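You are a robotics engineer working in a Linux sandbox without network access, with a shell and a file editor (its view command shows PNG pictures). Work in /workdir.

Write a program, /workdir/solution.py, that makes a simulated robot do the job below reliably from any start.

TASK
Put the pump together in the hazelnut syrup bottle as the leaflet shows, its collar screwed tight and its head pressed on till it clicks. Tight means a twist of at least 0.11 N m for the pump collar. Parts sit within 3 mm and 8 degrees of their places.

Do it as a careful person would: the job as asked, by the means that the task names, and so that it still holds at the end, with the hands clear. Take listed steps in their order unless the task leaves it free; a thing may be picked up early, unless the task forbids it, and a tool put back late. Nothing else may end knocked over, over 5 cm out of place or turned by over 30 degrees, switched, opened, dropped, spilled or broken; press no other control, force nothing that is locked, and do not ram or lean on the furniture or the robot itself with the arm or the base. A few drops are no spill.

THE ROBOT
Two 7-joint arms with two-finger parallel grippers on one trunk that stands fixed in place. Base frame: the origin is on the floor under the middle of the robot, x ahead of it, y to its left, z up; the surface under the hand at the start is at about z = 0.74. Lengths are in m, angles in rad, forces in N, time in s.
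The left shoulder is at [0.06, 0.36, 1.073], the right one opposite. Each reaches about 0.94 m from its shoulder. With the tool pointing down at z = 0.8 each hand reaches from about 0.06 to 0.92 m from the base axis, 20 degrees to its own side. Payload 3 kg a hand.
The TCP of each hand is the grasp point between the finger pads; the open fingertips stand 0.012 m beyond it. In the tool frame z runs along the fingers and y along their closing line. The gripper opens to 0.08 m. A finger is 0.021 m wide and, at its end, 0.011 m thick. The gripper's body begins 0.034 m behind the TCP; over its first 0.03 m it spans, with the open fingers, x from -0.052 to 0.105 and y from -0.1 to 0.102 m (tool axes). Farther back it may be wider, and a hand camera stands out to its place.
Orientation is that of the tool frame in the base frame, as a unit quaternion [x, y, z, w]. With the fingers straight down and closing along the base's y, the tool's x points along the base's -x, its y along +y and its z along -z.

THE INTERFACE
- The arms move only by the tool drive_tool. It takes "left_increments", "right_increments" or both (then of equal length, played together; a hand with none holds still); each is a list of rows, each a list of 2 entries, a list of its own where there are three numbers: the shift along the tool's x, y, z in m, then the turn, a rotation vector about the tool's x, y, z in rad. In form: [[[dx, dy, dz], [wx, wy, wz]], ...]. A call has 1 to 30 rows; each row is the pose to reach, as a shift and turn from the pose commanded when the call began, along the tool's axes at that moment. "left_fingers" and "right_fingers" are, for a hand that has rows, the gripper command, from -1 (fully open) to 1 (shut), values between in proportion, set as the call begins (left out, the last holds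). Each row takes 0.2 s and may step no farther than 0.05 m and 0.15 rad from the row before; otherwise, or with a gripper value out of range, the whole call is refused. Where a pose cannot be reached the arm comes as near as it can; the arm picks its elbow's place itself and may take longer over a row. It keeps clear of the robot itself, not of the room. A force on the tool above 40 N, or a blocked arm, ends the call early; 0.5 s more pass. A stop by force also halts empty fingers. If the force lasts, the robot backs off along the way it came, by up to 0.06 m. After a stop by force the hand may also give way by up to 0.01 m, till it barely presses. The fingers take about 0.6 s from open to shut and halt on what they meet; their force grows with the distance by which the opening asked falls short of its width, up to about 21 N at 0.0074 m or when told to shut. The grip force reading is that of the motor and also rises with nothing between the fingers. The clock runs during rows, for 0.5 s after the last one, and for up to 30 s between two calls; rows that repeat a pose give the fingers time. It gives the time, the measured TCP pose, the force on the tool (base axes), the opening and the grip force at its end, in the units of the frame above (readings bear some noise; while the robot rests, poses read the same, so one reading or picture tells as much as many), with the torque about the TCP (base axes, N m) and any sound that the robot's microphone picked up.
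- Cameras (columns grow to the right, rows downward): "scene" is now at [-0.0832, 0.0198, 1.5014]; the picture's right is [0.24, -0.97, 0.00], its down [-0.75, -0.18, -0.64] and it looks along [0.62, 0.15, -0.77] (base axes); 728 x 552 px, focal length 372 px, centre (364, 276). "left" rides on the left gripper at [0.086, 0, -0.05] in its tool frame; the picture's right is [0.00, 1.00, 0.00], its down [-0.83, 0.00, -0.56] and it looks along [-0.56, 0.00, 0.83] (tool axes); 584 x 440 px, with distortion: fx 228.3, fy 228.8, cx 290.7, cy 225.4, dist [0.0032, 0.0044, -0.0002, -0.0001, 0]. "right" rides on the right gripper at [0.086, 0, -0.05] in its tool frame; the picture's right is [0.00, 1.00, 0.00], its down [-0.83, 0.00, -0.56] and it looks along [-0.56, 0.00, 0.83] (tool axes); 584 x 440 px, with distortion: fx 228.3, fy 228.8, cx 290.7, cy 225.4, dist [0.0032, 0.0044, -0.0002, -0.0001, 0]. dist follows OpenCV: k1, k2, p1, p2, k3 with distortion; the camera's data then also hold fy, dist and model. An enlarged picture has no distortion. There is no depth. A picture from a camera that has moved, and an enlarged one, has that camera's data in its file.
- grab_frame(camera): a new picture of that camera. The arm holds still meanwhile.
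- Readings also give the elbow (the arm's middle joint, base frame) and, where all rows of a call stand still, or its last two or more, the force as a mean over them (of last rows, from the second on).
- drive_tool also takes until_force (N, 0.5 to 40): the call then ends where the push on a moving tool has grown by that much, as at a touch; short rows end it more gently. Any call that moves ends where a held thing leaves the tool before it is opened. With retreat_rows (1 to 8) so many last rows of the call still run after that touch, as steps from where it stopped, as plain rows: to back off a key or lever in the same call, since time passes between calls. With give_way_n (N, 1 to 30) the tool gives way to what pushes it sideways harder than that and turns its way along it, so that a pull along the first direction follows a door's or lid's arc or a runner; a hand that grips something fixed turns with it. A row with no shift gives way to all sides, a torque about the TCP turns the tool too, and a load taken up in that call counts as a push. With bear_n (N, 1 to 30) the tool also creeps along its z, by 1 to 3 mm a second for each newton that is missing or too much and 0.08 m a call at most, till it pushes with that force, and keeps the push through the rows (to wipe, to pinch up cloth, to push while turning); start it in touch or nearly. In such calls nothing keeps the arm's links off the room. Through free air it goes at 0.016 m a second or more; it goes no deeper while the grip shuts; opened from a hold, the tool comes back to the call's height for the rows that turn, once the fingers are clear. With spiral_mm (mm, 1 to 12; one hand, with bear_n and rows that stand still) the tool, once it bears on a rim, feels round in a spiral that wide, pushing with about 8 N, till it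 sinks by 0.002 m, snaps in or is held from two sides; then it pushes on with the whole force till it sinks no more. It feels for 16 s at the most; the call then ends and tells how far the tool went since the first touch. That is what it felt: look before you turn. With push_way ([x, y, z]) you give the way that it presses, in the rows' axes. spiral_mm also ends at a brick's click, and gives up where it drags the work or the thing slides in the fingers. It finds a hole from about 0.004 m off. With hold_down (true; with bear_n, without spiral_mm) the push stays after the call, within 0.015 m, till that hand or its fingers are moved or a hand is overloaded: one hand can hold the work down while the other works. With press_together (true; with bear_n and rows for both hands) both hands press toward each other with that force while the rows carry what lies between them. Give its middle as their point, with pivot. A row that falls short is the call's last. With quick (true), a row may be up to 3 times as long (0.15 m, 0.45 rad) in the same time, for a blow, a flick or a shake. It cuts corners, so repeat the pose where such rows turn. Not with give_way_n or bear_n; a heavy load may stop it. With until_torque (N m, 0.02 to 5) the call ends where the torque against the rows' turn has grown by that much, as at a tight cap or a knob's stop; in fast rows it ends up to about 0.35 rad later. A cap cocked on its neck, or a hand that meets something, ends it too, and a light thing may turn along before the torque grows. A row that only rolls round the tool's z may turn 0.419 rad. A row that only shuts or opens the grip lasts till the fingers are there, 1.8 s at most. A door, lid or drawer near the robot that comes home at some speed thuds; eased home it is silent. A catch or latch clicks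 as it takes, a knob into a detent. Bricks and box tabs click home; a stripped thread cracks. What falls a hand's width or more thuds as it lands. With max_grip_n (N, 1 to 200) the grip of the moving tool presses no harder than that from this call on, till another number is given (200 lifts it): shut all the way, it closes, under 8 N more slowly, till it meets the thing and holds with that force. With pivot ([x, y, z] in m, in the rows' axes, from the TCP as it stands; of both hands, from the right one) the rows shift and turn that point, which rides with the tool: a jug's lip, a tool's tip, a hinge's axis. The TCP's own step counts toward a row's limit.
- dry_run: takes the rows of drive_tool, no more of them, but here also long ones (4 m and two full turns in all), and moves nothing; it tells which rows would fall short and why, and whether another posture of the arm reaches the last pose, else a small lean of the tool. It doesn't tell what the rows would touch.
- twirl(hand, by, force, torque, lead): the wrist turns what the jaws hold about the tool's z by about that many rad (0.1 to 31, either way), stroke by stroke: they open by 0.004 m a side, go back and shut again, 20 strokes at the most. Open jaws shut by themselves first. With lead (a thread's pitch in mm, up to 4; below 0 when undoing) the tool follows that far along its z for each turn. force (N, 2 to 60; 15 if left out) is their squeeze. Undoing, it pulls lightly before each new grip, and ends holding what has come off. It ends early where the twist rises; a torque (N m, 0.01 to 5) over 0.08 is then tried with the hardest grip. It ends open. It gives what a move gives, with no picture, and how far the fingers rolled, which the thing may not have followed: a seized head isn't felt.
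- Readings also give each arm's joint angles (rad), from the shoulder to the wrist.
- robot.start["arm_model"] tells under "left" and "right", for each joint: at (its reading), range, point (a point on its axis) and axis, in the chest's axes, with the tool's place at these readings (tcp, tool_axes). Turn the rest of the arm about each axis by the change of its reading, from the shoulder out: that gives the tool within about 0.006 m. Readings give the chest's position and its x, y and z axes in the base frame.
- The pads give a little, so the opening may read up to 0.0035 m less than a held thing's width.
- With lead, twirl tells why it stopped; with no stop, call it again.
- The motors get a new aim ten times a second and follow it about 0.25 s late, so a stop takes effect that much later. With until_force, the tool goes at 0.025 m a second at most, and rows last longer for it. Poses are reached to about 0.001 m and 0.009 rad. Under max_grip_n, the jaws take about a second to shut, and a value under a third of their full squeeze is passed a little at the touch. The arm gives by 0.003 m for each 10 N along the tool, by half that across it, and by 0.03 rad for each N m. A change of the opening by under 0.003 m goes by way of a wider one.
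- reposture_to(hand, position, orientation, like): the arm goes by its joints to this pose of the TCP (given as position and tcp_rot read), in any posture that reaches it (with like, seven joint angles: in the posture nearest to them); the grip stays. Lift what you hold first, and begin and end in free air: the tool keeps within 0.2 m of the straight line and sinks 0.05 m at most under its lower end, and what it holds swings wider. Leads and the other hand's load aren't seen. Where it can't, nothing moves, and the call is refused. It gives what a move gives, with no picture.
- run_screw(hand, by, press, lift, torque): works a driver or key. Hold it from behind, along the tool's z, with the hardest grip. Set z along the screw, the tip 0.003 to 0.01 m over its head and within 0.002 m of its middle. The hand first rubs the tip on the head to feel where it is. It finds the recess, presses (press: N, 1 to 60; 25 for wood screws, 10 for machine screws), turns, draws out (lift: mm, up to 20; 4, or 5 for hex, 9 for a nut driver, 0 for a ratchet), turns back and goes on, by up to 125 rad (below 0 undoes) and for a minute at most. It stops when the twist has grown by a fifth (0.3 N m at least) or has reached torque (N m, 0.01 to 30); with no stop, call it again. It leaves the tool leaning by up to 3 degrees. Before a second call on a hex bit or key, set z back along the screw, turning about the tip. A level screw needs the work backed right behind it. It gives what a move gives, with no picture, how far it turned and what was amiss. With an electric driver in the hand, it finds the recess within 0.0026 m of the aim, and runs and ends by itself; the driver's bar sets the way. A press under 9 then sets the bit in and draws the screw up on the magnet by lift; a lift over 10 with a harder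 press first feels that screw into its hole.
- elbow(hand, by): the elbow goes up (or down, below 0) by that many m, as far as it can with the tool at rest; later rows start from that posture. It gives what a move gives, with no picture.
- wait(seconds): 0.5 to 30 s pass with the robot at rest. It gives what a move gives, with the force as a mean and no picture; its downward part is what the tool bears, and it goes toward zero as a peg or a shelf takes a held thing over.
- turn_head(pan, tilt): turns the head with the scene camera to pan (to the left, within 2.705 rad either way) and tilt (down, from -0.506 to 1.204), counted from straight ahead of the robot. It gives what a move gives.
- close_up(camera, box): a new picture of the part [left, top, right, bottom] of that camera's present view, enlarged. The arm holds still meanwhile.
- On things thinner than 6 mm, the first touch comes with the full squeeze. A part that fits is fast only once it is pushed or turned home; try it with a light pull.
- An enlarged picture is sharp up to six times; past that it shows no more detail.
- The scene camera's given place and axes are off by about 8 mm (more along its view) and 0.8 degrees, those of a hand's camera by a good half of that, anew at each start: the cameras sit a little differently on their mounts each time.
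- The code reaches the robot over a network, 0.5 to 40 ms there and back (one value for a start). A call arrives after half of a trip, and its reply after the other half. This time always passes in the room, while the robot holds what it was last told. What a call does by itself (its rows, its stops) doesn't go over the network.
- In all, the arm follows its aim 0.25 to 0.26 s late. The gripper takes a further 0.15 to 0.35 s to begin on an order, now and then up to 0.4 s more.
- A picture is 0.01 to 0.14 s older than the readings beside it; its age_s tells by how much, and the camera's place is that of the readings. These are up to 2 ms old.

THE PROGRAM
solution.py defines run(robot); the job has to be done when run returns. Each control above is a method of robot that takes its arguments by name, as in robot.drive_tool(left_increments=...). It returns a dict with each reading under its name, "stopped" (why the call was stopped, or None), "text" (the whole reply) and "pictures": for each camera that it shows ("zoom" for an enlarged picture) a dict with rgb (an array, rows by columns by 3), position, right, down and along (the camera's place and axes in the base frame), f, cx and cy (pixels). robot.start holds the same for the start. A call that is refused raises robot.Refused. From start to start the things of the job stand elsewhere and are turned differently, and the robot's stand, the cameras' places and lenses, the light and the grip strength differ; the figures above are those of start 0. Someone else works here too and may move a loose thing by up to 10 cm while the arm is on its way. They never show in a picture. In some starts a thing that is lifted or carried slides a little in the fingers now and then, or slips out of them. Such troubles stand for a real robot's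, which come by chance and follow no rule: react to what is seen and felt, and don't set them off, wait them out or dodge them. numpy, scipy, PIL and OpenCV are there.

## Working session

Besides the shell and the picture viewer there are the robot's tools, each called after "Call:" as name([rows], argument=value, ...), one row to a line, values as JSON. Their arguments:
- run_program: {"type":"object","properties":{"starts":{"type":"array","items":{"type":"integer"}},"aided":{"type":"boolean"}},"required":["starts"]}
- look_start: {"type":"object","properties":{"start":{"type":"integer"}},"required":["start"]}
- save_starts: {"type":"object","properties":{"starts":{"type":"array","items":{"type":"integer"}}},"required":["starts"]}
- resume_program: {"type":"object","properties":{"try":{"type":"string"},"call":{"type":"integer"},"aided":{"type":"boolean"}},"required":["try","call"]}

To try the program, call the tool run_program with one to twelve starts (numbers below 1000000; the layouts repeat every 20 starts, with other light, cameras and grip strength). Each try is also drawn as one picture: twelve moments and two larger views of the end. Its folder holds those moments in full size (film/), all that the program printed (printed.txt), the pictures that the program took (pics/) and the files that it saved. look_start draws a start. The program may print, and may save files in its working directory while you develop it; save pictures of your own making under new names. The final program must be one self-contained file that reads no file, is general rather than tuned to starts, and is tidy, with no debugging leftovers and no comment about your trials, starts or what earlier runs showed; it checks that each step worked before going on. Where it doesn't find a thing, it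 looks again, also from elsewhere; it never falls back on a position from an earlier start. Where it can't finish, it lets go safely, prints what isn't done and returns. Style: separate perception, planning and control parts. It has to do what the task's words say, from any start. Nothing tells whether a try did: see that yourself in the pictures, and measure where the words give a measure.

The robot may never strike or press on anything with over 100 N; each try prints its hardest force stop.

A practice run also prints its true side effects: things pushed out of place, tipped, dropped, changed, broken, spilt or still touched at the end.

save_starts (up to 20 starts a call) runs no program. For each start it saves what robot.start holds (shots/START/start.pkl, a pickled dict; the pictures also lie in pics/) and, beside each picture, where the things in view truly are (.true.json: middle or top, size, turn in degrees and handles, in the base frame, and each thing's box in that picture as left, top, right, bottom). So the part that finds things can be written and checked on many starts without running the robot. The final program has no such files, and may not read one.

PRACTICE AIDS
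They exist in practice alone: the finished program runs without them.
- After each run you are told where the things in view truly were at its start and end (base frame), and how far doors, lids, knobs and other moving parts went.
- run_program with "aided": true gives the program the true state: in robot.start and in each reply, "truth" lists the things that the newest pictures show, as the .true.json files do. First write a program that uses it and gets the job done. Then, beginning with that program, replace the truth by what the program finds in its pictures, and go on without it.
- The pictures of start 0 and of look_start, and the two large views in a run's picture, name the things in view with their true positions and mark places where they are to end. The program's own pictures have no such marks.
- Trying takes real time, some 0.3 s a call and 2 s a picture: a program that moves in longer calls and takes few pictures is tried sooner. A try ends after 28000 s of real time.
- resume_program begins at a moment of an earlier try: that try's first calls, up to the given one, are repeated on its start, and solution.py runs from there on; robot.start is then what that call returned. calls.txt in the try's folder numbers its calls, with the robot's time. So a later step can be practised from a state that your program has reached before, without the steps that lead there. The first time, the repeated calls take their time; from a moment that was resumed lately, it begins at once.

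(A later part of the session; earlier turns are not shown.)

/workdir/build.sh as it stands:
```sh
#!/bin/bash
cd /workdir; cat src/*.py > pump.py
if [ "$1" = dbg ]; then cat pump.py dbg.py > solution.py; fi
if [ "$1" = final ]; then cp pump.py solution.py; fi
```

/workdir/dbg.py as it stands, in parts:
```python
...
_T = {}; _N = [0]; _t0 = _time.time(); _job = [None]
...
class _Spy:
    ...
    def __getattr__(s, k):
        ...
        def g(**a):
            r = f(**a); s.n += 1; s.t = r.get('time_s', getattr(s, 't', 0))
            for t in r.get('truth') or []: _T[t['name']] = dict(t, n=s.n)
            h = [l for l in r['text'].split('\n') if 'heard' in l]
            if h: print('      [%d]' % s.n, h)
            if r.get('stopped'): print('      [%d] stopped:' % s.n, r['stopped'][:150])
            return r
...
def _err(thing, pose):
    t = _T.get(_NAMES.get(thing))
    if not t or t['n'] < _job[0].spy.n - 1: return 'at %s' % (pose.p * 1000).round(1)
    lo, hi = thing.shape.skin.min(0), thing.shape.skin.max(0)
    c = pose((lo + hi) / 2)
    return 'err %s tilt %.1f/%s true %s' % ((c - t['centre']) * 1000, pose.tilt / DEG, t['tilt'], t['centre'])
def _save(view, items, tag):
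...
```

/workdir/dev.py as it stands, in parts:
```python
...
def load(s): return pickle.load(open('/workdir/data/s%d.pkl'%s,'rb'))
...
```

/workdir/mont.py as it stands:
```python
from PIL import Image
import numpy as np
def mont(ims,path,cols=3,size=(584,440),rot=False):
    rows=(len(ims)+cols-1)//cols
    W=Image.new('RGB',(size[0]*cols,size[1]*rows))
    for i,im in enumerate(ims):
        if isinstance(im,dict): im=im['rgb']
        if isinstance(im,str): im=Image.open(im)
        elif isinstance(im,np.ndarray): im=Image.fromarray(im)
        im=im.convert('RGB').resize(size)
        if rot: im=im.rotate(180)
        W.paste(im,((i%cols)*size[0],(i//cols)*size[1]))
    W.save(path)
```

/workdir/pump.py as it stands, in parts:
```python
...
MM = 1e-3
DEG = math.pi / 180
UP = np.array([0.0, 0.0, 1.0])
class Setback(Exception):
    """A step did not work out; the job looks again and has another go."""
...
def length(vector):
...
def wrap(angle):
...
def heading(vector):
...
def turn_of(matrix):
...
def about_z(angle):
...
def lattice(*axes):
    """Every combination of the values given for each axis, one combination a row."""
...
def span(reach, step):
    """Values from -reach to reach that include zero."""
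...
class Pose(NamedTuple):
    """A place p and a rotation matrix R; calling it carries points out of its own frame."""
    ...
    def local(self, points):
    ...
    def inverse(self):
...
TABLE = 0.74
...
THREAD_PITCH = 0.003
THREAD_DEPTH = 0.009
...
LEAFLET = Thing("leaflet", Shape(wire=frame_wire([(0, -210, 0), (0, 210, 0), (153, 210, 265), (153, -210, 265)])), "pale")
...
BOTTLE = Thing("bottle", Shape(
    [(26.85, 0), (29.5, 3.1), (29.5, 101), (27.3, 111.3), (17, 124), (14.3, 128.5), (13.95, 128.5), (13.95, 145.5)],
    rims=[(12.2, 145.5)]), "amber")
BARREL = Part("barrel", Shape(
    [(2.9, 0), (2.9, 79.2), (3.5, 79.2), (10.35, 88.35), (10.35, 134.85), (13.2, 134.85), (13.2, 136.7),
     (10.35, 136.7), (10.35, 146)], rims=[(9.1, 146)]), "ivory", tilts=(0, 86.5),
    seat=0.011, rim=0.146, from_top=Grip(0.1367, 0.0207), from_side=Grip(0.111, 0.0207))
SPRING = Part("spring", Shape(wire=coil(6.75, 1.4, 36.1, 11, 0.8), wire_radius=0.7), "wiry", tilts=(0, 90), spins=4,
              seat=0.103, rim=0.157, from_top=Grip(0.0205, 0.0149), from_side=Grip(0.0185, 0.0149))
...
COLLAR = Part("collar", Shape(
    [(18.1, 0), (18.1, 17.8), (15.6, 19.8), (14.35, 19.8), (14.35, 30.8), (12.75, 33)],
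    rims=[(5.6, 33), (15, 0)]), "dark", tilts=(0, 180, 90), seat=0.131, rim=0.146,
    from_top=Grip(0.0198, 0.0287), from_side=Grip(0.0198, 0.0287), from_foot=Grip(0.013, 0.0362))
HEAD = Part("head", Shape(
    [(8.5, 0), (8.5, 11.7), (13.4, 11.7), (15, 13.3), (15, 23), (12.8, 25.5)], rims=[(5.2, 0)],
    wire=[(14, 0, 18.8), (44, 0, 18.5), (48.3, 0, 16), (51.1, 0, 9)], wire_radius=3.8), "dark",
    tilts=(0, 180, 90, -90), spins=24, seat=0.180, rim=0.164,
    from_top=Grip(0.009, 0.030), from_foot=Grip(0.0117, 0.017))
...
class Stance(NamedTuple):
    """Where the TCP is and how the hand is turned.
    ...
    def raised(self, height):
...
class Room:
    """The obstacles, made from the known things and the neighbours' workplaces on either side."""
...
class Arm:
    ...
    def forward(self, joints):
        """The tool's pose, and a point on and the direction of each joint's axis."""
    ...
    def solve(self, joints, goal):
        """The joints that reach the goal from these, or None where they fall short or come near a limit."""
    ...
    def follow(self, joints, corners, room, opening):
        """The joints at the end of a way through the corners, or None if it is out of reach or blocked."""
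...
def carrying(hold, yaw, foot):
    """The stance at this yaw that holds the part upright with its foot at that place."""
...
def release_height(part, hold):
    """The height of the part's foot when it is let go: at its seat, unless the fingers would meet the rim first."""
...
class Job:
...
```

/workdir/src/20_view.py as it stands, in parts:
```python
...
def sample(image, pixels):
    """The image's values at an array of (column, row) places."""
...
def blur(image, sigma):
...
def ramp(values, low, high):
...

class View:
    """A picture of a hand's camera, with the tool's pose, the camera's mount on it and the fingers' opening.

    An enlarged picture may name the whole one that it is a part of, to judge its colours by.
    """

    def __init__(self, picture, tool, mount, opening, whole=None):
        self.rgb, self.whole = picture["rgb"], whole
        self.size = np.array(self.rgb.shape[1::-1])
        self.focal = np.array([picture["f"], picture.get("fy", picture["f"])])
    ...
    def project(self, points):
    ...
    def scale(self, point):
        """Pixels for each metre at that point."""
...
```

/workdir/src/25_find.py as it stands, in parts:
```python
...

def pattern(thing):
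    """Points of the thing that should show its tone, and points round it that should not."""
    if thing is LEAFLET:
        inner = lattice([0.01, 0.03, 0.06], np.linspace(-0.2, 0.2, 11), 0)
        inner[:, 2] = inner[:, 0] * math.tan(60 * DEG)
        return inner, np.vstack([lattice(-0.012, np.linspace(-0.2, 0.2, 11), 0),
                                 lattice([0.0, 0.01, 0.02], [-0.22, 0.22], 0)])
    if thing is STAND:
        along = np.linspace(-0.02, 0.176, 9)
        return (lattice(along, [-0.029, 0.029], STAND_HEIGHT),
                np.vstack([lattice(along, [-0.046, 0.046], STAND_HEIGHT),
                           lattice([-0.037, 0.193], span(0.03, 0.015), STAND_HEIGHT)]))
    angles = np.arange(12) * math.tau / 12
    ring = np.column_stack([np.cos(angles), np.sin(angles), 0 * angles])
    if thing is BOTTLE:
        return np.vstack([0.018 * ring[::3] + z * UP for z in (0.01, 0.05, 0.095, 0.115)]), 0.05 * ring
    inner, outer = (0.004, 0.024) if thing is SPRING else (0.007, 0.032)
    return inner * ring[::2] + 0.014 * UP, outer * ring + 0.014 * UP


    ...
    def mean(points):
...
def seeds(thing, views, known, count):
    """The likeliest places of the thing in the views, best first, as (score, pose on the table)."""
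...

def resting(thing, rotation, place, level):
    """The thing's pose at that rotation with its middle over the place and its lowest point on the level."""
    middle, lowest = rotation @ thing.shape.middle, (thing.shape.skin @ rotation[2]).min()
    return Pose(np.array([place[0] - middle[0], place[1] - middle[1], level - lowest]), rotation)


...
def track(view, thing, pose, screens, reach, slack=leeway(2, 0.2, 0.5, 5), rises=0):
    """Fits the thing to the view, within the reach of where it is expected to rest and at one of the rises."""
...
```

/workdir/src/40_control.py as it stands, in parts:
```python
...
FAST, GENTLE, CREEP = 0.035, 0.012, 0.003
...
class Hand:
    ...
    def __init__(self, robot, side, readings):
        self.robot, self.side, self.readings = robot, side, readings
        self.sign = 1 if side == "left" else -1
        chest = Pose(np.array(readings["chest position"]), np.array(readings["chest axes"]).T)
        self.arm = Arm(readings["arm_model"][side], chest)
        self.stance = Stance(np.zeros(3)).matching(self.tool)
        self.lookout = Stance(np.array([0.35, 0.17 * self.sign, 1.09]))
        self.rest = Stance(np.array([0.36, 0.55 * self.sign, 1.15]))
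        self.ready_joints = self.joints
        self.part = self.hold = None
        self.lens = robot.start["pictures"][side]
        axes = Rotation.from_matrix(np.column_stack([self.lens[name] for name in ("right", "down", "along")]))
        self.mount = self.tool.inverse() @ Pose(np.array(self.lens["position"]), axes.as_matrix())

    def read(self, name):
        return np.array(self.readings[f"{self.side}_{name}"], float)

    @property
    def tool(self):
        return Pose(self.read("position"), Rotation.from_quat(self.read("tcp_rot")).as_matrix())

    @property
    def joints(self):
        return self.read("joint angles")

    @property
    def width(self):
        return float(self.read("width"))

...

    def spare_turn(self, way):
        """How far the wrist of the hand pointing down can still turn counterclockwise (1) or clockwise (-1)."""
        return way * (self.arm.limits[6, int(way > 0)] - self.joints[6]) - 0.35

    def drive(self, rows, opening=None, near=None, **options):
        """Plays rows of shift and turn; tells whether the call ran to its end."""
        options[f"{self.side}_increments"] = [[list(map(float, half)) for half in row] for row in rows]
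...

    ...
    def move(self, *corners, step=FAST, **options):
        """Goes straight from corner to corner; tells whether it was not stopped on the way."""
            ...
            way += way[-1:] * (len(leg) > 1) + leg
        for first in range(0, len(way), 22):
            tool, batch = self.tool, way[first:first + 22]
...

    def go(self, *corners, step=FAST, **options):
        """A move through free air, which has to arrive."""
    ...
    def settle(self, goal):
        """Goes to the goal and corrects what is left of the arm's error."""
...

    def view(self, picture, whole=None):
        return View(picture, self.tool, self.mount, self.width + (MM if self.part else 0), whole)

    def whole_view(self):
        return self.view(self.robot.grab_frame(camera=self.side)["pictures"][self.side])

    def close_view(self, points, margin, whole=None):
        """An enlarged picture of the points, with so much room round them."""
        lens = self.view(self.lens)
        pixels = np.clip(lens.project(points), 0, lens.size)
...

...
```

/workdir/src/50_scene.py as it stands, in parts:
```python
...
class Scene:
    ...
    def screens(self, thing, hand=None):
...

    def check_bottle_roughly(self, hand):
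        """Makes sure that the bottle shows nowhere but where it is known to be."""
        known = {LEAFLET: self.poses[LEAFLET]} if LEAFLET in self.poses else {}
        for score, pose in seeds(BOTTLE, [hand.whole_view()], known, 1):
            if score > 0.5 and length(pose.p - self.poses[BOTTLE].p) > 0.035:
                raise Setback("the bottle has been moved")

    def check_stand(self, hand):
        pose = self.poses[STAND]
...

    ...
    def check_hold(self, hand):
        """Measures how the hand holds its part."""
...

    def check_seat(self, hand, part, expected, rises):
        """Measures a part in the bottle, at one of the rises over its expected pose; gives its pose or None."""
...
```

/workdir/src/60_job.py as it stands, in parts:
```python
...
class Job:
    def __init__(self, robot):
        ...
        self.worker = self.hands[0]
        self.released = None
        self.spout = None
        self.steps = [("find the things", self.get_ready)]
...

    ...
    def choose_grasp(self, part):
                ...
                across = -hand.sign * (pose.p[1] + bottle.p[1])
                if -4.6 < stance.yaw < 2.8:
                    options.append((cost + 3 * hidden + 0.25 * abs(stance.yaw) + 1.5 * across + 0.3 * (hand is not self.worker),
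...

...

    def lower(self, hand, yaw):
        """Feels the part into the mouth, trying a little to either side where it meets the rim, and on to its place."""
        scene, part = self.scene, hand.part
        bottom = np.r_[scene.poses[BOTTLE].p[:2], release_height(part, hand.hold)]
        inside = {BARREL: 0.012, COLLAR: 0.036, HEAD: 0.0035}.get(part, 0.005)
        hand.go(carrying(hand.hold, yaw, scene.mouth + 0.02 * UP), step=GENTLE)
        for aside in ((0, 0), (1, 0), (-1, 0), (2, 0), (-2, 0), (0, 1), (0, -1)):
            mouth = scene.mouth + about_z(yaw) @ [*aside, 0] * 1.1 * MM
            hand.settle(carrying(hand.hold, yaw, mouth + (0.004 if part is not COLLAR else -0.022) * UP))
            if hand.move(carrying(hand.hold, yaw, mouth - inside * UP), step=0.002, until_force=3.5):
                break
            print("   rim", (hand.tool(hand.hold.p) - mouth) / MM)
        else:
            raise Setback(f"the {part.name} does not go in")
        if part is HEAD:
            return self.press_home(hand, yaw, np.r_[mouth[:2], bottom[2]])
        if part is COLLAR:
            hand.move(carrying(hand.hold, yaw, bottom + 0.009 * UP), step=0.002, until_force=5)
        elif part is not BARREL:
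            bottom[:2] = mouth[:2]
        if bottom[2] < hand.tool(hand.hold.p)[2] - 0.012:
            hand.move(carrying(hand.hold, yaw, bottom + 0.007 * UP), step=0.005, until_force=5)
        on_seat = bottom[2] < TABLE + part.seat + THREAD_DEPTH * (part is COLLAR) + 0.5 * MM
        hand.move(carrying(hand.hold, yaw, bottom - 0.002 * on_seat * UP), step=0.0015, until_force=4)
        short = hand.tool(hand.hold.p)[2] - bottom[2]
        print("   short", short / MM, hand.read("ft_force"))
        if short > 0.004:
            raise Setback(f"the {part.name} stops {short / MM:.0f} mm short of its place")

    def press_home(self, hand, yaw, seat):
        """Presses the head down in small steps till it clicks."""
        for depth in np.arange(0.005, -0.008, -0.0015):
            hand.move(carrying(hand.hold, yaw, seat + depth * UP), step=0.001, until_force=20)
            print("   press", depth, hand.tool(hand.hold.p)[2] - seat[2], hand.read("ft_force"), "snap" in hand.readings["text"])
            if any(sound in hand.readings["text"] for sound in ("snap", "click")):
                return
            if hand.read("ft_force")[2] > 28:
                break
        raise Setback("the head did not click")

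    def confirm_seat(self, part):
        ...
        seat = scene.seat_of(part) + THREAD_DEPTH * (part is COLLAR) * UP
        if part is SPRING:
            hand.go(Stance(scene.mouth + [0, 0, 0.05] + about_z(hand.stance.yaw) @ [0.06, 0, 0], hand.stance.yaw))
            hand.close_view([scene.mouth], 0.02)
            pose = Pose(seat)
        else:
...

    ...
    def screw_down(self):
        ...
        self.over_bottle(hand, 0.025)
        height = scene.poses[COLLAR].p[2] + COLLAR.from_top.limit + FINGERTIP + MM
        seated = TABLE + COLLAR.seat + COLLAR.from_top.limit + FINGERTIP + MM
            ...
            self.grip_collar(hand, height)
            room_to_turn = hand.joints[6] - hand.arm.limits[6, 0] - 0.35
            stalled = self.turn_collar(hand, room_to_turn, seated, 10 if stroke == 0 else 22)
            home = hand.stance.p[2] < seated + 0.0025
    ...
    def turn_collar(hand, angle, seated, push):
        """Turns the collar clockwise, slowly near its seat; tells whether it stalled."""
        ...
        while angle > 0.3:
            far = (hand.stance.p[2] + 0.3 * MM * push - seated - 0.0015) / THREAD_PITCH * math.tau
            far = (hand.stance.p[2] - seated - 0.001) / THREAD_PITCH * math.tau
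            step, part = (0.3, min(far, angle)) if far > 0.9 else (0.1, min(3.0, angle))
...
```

```bash
cd /workdir; python3 - <<'E'
from dev import *
class R: Refused=RuntimeError
d=load(24); r=R(); r.start=d['start']; job=Job(r)
for h in job.hands:
    j=h.joints; t0=h.arm.forward(j)[0]; t1=h.arm.forward(j+[0,0,0,0,0,0,0.1])[0]
    print(h.side,j,turn_of(t1.R@t0.R.T),h.arm.limits.T, h.mount.p)
    for p in ([0.45,0.15*h.sign,0.92],[0.45,-0.15*h.sign,0.92],[0.65,0,0.92],[0.35,0,0.92]):
        room=Room({})
        j0=h.arm.follow(h.joints,[h.stance,Stance(np.array(p))],room,0.08)
        out=[]
        for sg in (1,-1):
            jj=j0; y=0
            while True:
                n=h.arm.solve(jj,Stance(np.array(p),y+sg*0.1).tool)
                if n is None: break
                jj=n; y+=sg*0.1
            out.append((round(y,1),jj.round(2)))
        print(p,j0.round(2),out)
E
```

```text
left [ 0.349  0.161  0.094  1.927 -0.017  1.056  0.452] [ 0.0002 -0.      0.1   ] [[-2.8623 -1.7279 -2.8623  0.1047 -2.8623 -0.576  -3.6477]
 [ 2.8623  1.7279  2.8623  3.0369  2.8623  3.1241  2.0769]] [ 0.0856 -0.0002 -0.051 ]
[0.45, 0.15, 0.92] [ 0.37 -0.05  0.12  2.58  0.01  0.62  0.49] [(1.5, array([ 0.32, -0.05,  0.17,  2.58,  0.02,  0.62,  1.98])), (-4.0, array([ 0.5 , -0.05, -0.01,  2.58, -0.  ,  0.62, -3.51]))]
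[0.45, -0.15, 0.92] [ 0.7   0.47  0.24  1.84 -0.14  0.85  1.01] [(1.0, array([ 0.85,  0.45,  0.08,  1.84, -0.05,  0.84,  1.95])), (-4.9, array([ 0.03,  0.78,  1.05,  1.8 , -0.78,  1.04, -3.52]))]
[0.65, 0, 0.92] [ 0.45  0.6   0.12  1.61 -0.08  0.94  0.59] [(1.5, array([ 0.67,  0.6 , -0.14,  1.61,  0.1 ,  0.94,  1.99])), (-4.4, array([-0.12,  0.8 ,  0.85,  1.58, -0.67,  1.07, -3.49]))]
[0.35, 0, 0.92] [ 0.58 -0.    0.31  2.52  0.    0.63  0.89] [(1.1, array([ 0.58, -0.  ,  0.31,  2.51,  0.  ,  0.63,  1.99])), (-4.4, array([ 0.59, -0.  ,  0.31,  2.51,  0.  ,  0.63, -3.51]))]
right [ 0.026 -0.595  0.007  2.735  0.003  1.     0.03 ] [ 0.0002 -0.0001 -0.1   ] [[-2.8623 -1.7279 -2.8623  0.1047 -2.8623 -0.576  -3.6477]
 [ 2.8623  1.7279  2.8623  3.0369  2.8623  3.1241  2.0769]] [ 0.0864  0.0002 -0.0505]
[0.45, -0.15, 0.92] [ 0.18 -0.06  0.32  2.58  0.03  0.62  0.47] [(4.0, array([ 0.32, -0.05,  0.18,  2.58,  0.02,  0.62, -3.52])), (-1.5, array([ 0.13, -0.06,  0.37,  2.58,  0.04,  0.62,  1.97]))]
[0.45, 0.15, 0.92] [ 0.48  0.51  0.49  1.84 -0.3   0.87  1.11] [(5.0, array([-0.07,  0.96,  1.24,  1.78, -0.99,  1.18, -3.52])), (-0.9, array([ 0.61,  0.48,  0.33,  1.84, -0.2 ,  0.85,  1.95]))]
[0.65, 0, 0.92] [ 0.33  0.61  0.27  1.61 -0.19  0.95  0.66] [(4.5, array([-0.2 ,  0.89,  0.99,  1.57, -0.8 ,  1.14, -3.53])), (-1.4, array([ 0.53,  0.59,  0.02,  1.61, -0.02,  0.93,  1.96]))]
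[0.35, 0, 0.92] [ 0.29 -0.    0.6   2.52  0.    0.63  0.89] [(4.4, array([ 0.3 , -0.  ,  0.59,  2.52,  0.  ,  0.63, -3.51])), (-1.1, array([ 0.29, -0.  ,  0.61,  2.52,  0.  ,  0.63,  1.99]))]
```

```bash
cd /workdir; python3 -c "
from mont import mont
r='runs/018_start24/dbg_'
mont([r+x+'.jpg' for x in ['0062_hold','0085_hold','0202_hold','0246_hold','0285_hold','0306_bottle']],'pics/m.png',3,(660,497))"; grep -n "stopped\|heard" runs/018_start24/printed.txt | cut -c1-300 | head -20; sed -n 58,75p runs/018_start24/calls.txt
```

```text
17:      [70] stopped: stopped in row 3 (left hand): the force on the tool changed by as much as was asked; the commanded pose now lies on the row's line, as far along as th
30:      [95] stopped: stopped in row 5 (left hand): the force on the tool changed by as much as was asked; the commanded pose now lies on the row's line, as far along as th
95:      [210] stopped: stopped in row 3 (right hand): the force on the tool changed by as much as was asked; the commanded pose now lies on the row's line, as far along as t
108:      [256] stopped: stopped in row 7 (right hand): the force on the tool changed by as much as was asked; the commanded pose now lies on the row's line, as far along as t
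122:      [295] stopped: stopped in row 7 (right hand): the force on the tool changed by as much as was asked; the commanded pose now lies on the row's line, as far along as t
177:      [502] stopped: stopped in row 3 (right hand): the force on the tool passed its limit at 40 N (the readings are from after the stop); the commanded pose is now the me
178:   turn 17 0.3 10.499999999999954 [-0.2 -0.2 -0.1] [ 0.06  0.07 -0.02] stopped in row 3 (right hand): the force on the tool passed its limit at 40 N (the readings are from after the stop); the commanded pose is now the measured one
58 53.8 s drive_tool
59 54.5 s drive_tool
60 56.2 s drive_tool
61 59.6 s drive_tool
62 59.6 s close_up
63 59.9 s close_up
64 60.9 s drive_tool
65 61.8 s drive_tool
66 62.5 s drive_tool
67 64.6 s drive_tool
68 69.5 s drive_tool
69 70.5 s drive_tool
70 71.6 s drive_tool
71 74.9 s drive_tool
72 75.6 s drive_tool
73 78.8 s drive_tool
74 82.1 s drive_tool
75 82.1 s grab_frame
```

View /workdir/pics/m.png

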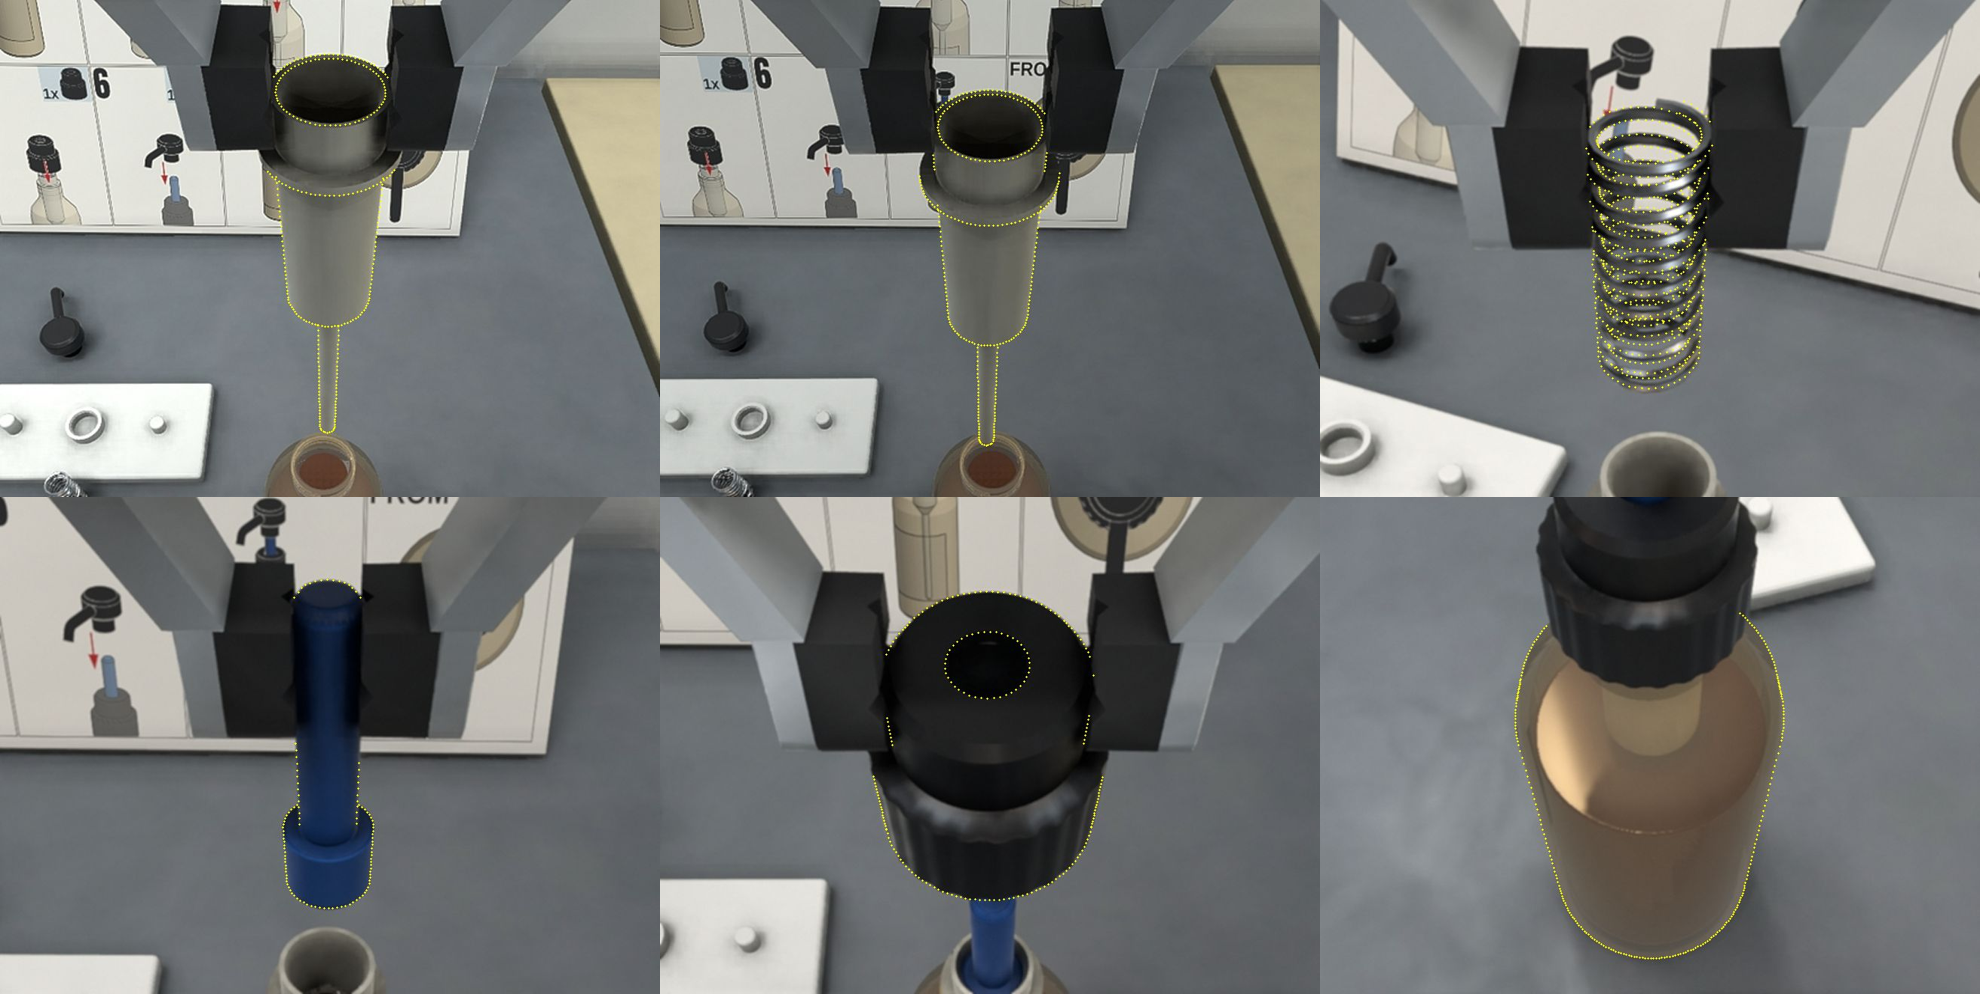

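```bash
cd /workdir; ls runs/018_start23/pics | sed -n 60,130p | grep png | tr '\n' ' '; echo; ls runs/018_start24/pics | grep png | grep "^2[2-6]" | tr '\n' ' '
```

```text
046_left.png 049_zoom.png 053_zoom.png 068_zoom.png 069_zoom.png 087_zoom.png 088_zoom.png 094_right.png 097_zoom.png 101_zoom.png 116_zoom.png 117_zoom.png 118_zoom.png 136_zoom.png 138_right.png 142_zoom.png 145_zoom.png 160_zoom.png 161_zoom.png 162_zoom.png 179_zoom.png 180_zoom.png 182_right.png 185_zoom.png 189_zoom.png 201_zoom.png 202_zoom.png 203_zoom.png 217_left.png 218_right.png 219_zoom.png 220_zoom.png 221_zoom.png 225_zoom.png 226_zoom.png 227_zoom.png 
230_zoom.png 231_zoom.png 232_zoom.png 254_zoom.png 256_right.png 259_zoom.png 263_zoom.png 
```

```bash
cd /workdir; python3 -c "
from mont import mont
mont(['runs/018_start23/pics/136_zoom.png','runs/018_start24/pics/254_zoom.png'],'pics/m.png',2,(584,440))"
```

```text
(no output)
```

View /workdir/pics/m.png

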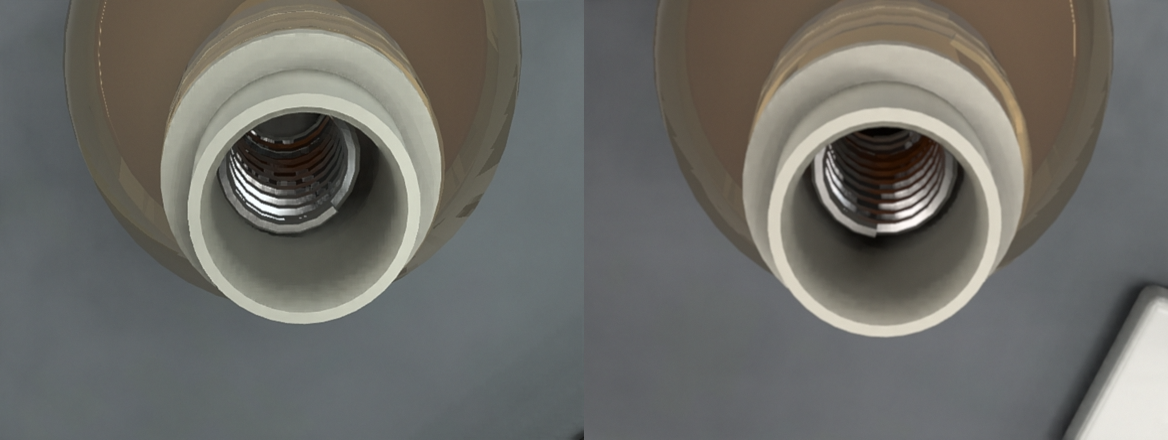

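```bash
cd /workdir; cat > ed.py <<'E'
def sub(path, old, new, count=1):
    s=open('/workdir/src/'+path).read()
    assert s.count(old)>=1, 'missing in %s: %s'%(path,old[:60])
    assert count!=1 or s.count(old)==1, 'several in %s: %s'%(path,old[:60])
    open('/workdir/src/'+path,'w').write(s.replace(old,new))
def block(path, start, end, new):
    s=open('/workdir/src/'+path).read()
    i=s.index(start); j=s.index(end,i+len(start)) if end else len(s)
    open('/workdir/src/'+path,'w').write(s[:i]+new+s[j:])
E
python3 - <<'E'
from ed import *
# views take the tool's pose from the picture itself
sub('20_view.py','''class View:
    """A picture of a hand's camera''','''def stated_pose(picture):
    """The camera's pose as it comes with the picture."""
    axes = np.column_stack([picture[name] for name in ("right", "down", "along")])
    return Pose(np.array(picture["position"]), Rotation.from_matrix(axes).as_matrix())


class View:
    """A picture of a hand's camera''')
block('40_control.py','        axes = Rotation.from_matrix(np.column_stack','\n    def read','''        self.mount = self.stated_mount = self.tool.inverse() @ stated_pose(self.lens)
''')
block('40_control.py','    def spare_turn','    def drive','''    def spare_turn(self, way):
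        """How far the wrist of the hand pointing down can still turn counterclockwise (1) or clockwise (-1)."""
        way *= self.sign
        return way * (self.arm.limits[6, int(way > 0)] - self.joints[6]) - 0.3

''')
block('40_control.py','        for first in range(0, len(way), 22):','    def go','''        askew = turn_of(self.stance.tool.R.T @ self.tool.R)
        count = int(length(askew) / 0.03) * (length(askew) > 0.03)
        if count:
            self.drive([((0, 0, 0), -askew * (k + 1) / count) for k in range(min(count, 30))])
        for first in range(0, len(way), 22):
            tool, batch = self.tool, way[first:first + 22]
            rows = [(tool.local(stance.p), turn_of(tool.R.T @ stance.tool.R)) for stance in batch]
            if not self.drive(rows, near=batch, **options):
                return False
        return True

''')
block('40_control.py','    def view(self','    def whole_view','''    def view(self, picture, whole=None):
        tool = stated_pose(picture) @ self.stated_mount.inverse()
        return View(picture, tool, self.mount, self.width + (MM if self.part else 0), whole)

''')
sub('40_control.py','lens = self.view(self.lens)','lens = View(self.lens, self.tool, self.mount, self.width)')
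sub('60_job.py','if -4.6 < stance.yaw < 2.8:','if -4.6 < stance.yaw * hand.sign < 2.0:')
block('50_scene.py','    def check_bottle_roughly','    def check_stand','''    def check_bottle_roughly(self, hand):
        """Makes sure that the bottle shows nowhere but where it is known to be."""
        known = {thing: self.poses[thing] for thing in (LEAFLET, BOTTLE)}
        for score, pose in seeds(BOTTLE, [hand.whole_view()], known, 2):
            if score > 0.6 and 0.03 < length(pose.p - self.poses[BOTTLE].p) < 0.12:
                raise Setback("the bottle has been moved")

''')
sub('50_scene.py','''    def check_seat(self''','''    def check_spring(self, hand):
        """Tells whether coils show in the barrel, which the camera has to look down into."""
        view = hand.close_view([self.mouth], 0.02)
        match = track(view, BARREL, self.poses[BARREL], self.screens(BARREL), 2 * MM)
        disc = lattice(span(6 * MM, 0.3 * MM), span(6 * MM, 0.3 * MM), BARREL.shape.height)
        pixels = view.project(match.pose(disc[np.hypot(disc[:, 0], disc[:, 1]) < 6 * MM]))
        share = sample(fine_detail(view, 0.5 * MM * view.scale(self.mouth)), pixels).mean()
        print("   coils", share)
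        return match.support > 0.3 and share > 0.12

    def check_seat(self''')
sub('25_find.py','''def pattern(thing):''','''def fine_detail(view, size):
    """Which pixels lie on lines about so many pixels wide."""
    grey = np.log(view.rgb.mean(2) + 25)
    return ramp(np.abs(blur(grey, size / 3) - blur(grey, size)), 0.04, 0.08)


def pattern(thing):''')
block('60_job.py','        if part is SPRING:\n            hand.go(Stance(scene.mouth','        else:\n            rotation','''        if part is SPRING:
            hand.go(Stance(scene.mouth + about_z(hand.stance.yaw) @ [0.07, 0, 0.05], hand.stance.yaw))
            pose = Pose(seat) if scene.check_spring(hand) else None
''')
block('60_job.py','    def lower(self','    def press_home','''    def lower(self, hand, yaw):
        """Feels the held part past the rims in its way and on to its place."""
        scene, part = self.scene, hand.part
        mouth, axis = scene.mouth, scene.poses[BOTTLE].p
        hand.go(carrying(hand.hold, yaw, mouth + 0.02 * UP), step=GENTLE)
        if part is BARREL:
            self.feel_in(hand, yaw, mouth, 0.012)
            mouth = self.feel_in(hand, yaw, mouth - 0.083 * UP, 0.012)
        elif part is COLLAR:
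            self.feel_in(hand, yaw, mouth - 0.026 * UP, 0.01)
            mouth = self.feel_in(hand, yaw, axis + 0.148 * UP, 0.005)
        else:
            mouth = self.feel_in(hand, yaw, mouth, 0.0035 if part is HEAD else 0.005)
        bottom = np.r_[mouth[:2], release_height(part, hand.hold)]
        if part is HEAD:
            return self.press_home(hand, yaw, bottom)
        if bottom[2] < hand.foot[2] - 0.012:
            hand.move(carrying(hand.hold, yaw, bottom + 0.009 * UP), step=0.005, until_force=4)
        on_seat = bottom[2] < TABLE + part.seat + THREAD_DEPTH * (part is COLLAR) + 0.5 * MM
        hand.move(carrying(hand.hold, yaw, bottom - 0.003 * on_seat * UP), step=0.0015, until_force=4)
        print("   short", (hand.foot[2] - bottom[2]) / MM, hand.read("ft_force"))
        if hand.foot[2] - bottom[2] > 0.004:
            scene.check_hold(hand)
        if hand.foot[2] - bottom[2] > 0.005:
            raise Setback(f"the {part.name} stops {(hand.foot[2] - bottom[2]) / MM:.0f} mm short of its place")

    @staticmethod
    def feel_in(hand, yaw, entry, depth):
        """Lowers the part's foot so far past the entry, trying to each side where it meets a rim; gives the way in."""
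        for aside in ((0, 0), (1, 0), (-1, 0), (2, 0), (-2, 0), (0, 1), (0, -1)):
            place = entry + about_z(yaw) @ [*aside, 0] * 1.1 * MM
            above = carrying(hand.hold, yaw, place + 0.004 * UP)
            if hand.stance.p[2] > above.p[2] + 0.003:
                if not hand.move(above, step=0.005, until_force=3.5):
                    continue
            elif hand.stance.p[2] < above.p[2] - 0.001:
                hand.go(hand.stance.raised(above.p[2] - hand.stance.p[2]), step=GENTLE)
            hand.settle(above)
            if hand.move(carrying(hand.hold, yaw, place - depth * UP), step=0.002, until_force=3.5):
                return place
            print("   rim", (hand.foot - place) / MM)
            if hand.foot[2] < place[2] - 0.004:
                return place
        raise Setback(f"the {hand.part.name} does not go in")

''')
sub('40_control.py','''    @property
    def load(self):''','''    @property
    def foot(self):
        return self.tool(self.hold.p)

    @property
    def load(self):''')
sub('60_job.py','''            room_to_turn = hand.joints[6] - hand.arm.limits[6, 0] - 0.35
            stalled = self.turn_collar(hand, room_to_turn, seated, 10 if stroke == 0 else 22)''','''            stalled = self.turn_collar(hand, hand.spare_turn(-1), seated, 10 if stroke == 0 else 22)''')
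sub('60_job.py','''            far = (hand.stance.p[2] + 0.3 * MM * push - seated - 0.0015) / THREAD_PITCH * math.tau
''','')
sub('60_job.py','height = scene.poses[COLLAR].p[2] + COLLAR.from_top.limit','height = min(scene.poses[COLLAR].p[2], TABLE + COLLAR.seat + THREAD_DEPTH) + COLLAR.from_top.limit')
sub('60_job.py','''        self.released = None
        self.spout = None''','''        self.released = self.expected = None
        self.spout = None''')
# planner: the part itself does not count as a crowding obstacle
E
python3 - <<'E'
s=open('/workdir/dbg.py').read()
s=s.replace("""    return 'err %s tilt %.1f/%s true %s' % ((c - t['centre']) * 1000, pose.tilt / DEG, t['tilt'], t['centre'])""","""    if thing is HEAD: c = pose((0.0195, 0, 0.0127))
    w = _job[0].worker; e = about_z(-w.stance.yaw) @ (c - t['centre']) * 1000
    extra = ' dyaw %.1f' % (wrap(heading(pose.R[:, 0]) - t['yaw'] * DEG + math.pi / 2) / DEG) if thing is HEAD else ''
    if thing is BOTTLE: extra = ' yaw %s collar %s' % (t['yaw'], [_T[k][f] for k in ('pump collar',) if k in _T for f in ('centre', 'yaw')] if COLLAR in _job[0].scene.fitted else '')
    return 'err %s tilt %.1f/%s true %s%s' % (e.round(1), pose.tilt / DEG, t['tilt'], t['centre'], extra)""")
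s=s.replace("r['stopped'][:150]","r['stopped'][:90]")
s=s.replace("""            if h: print""","""            if k == 'reposture_to': print('      [%d] reposture' % s.n, r.get('left_joint angles'), r.get('right_joint angles'))
            if h: print""")
open('/workdir/dbg.py','w').write(s)
E
./build.sh dbg; python3 -c "import solution"
```

```text
(no output)
```

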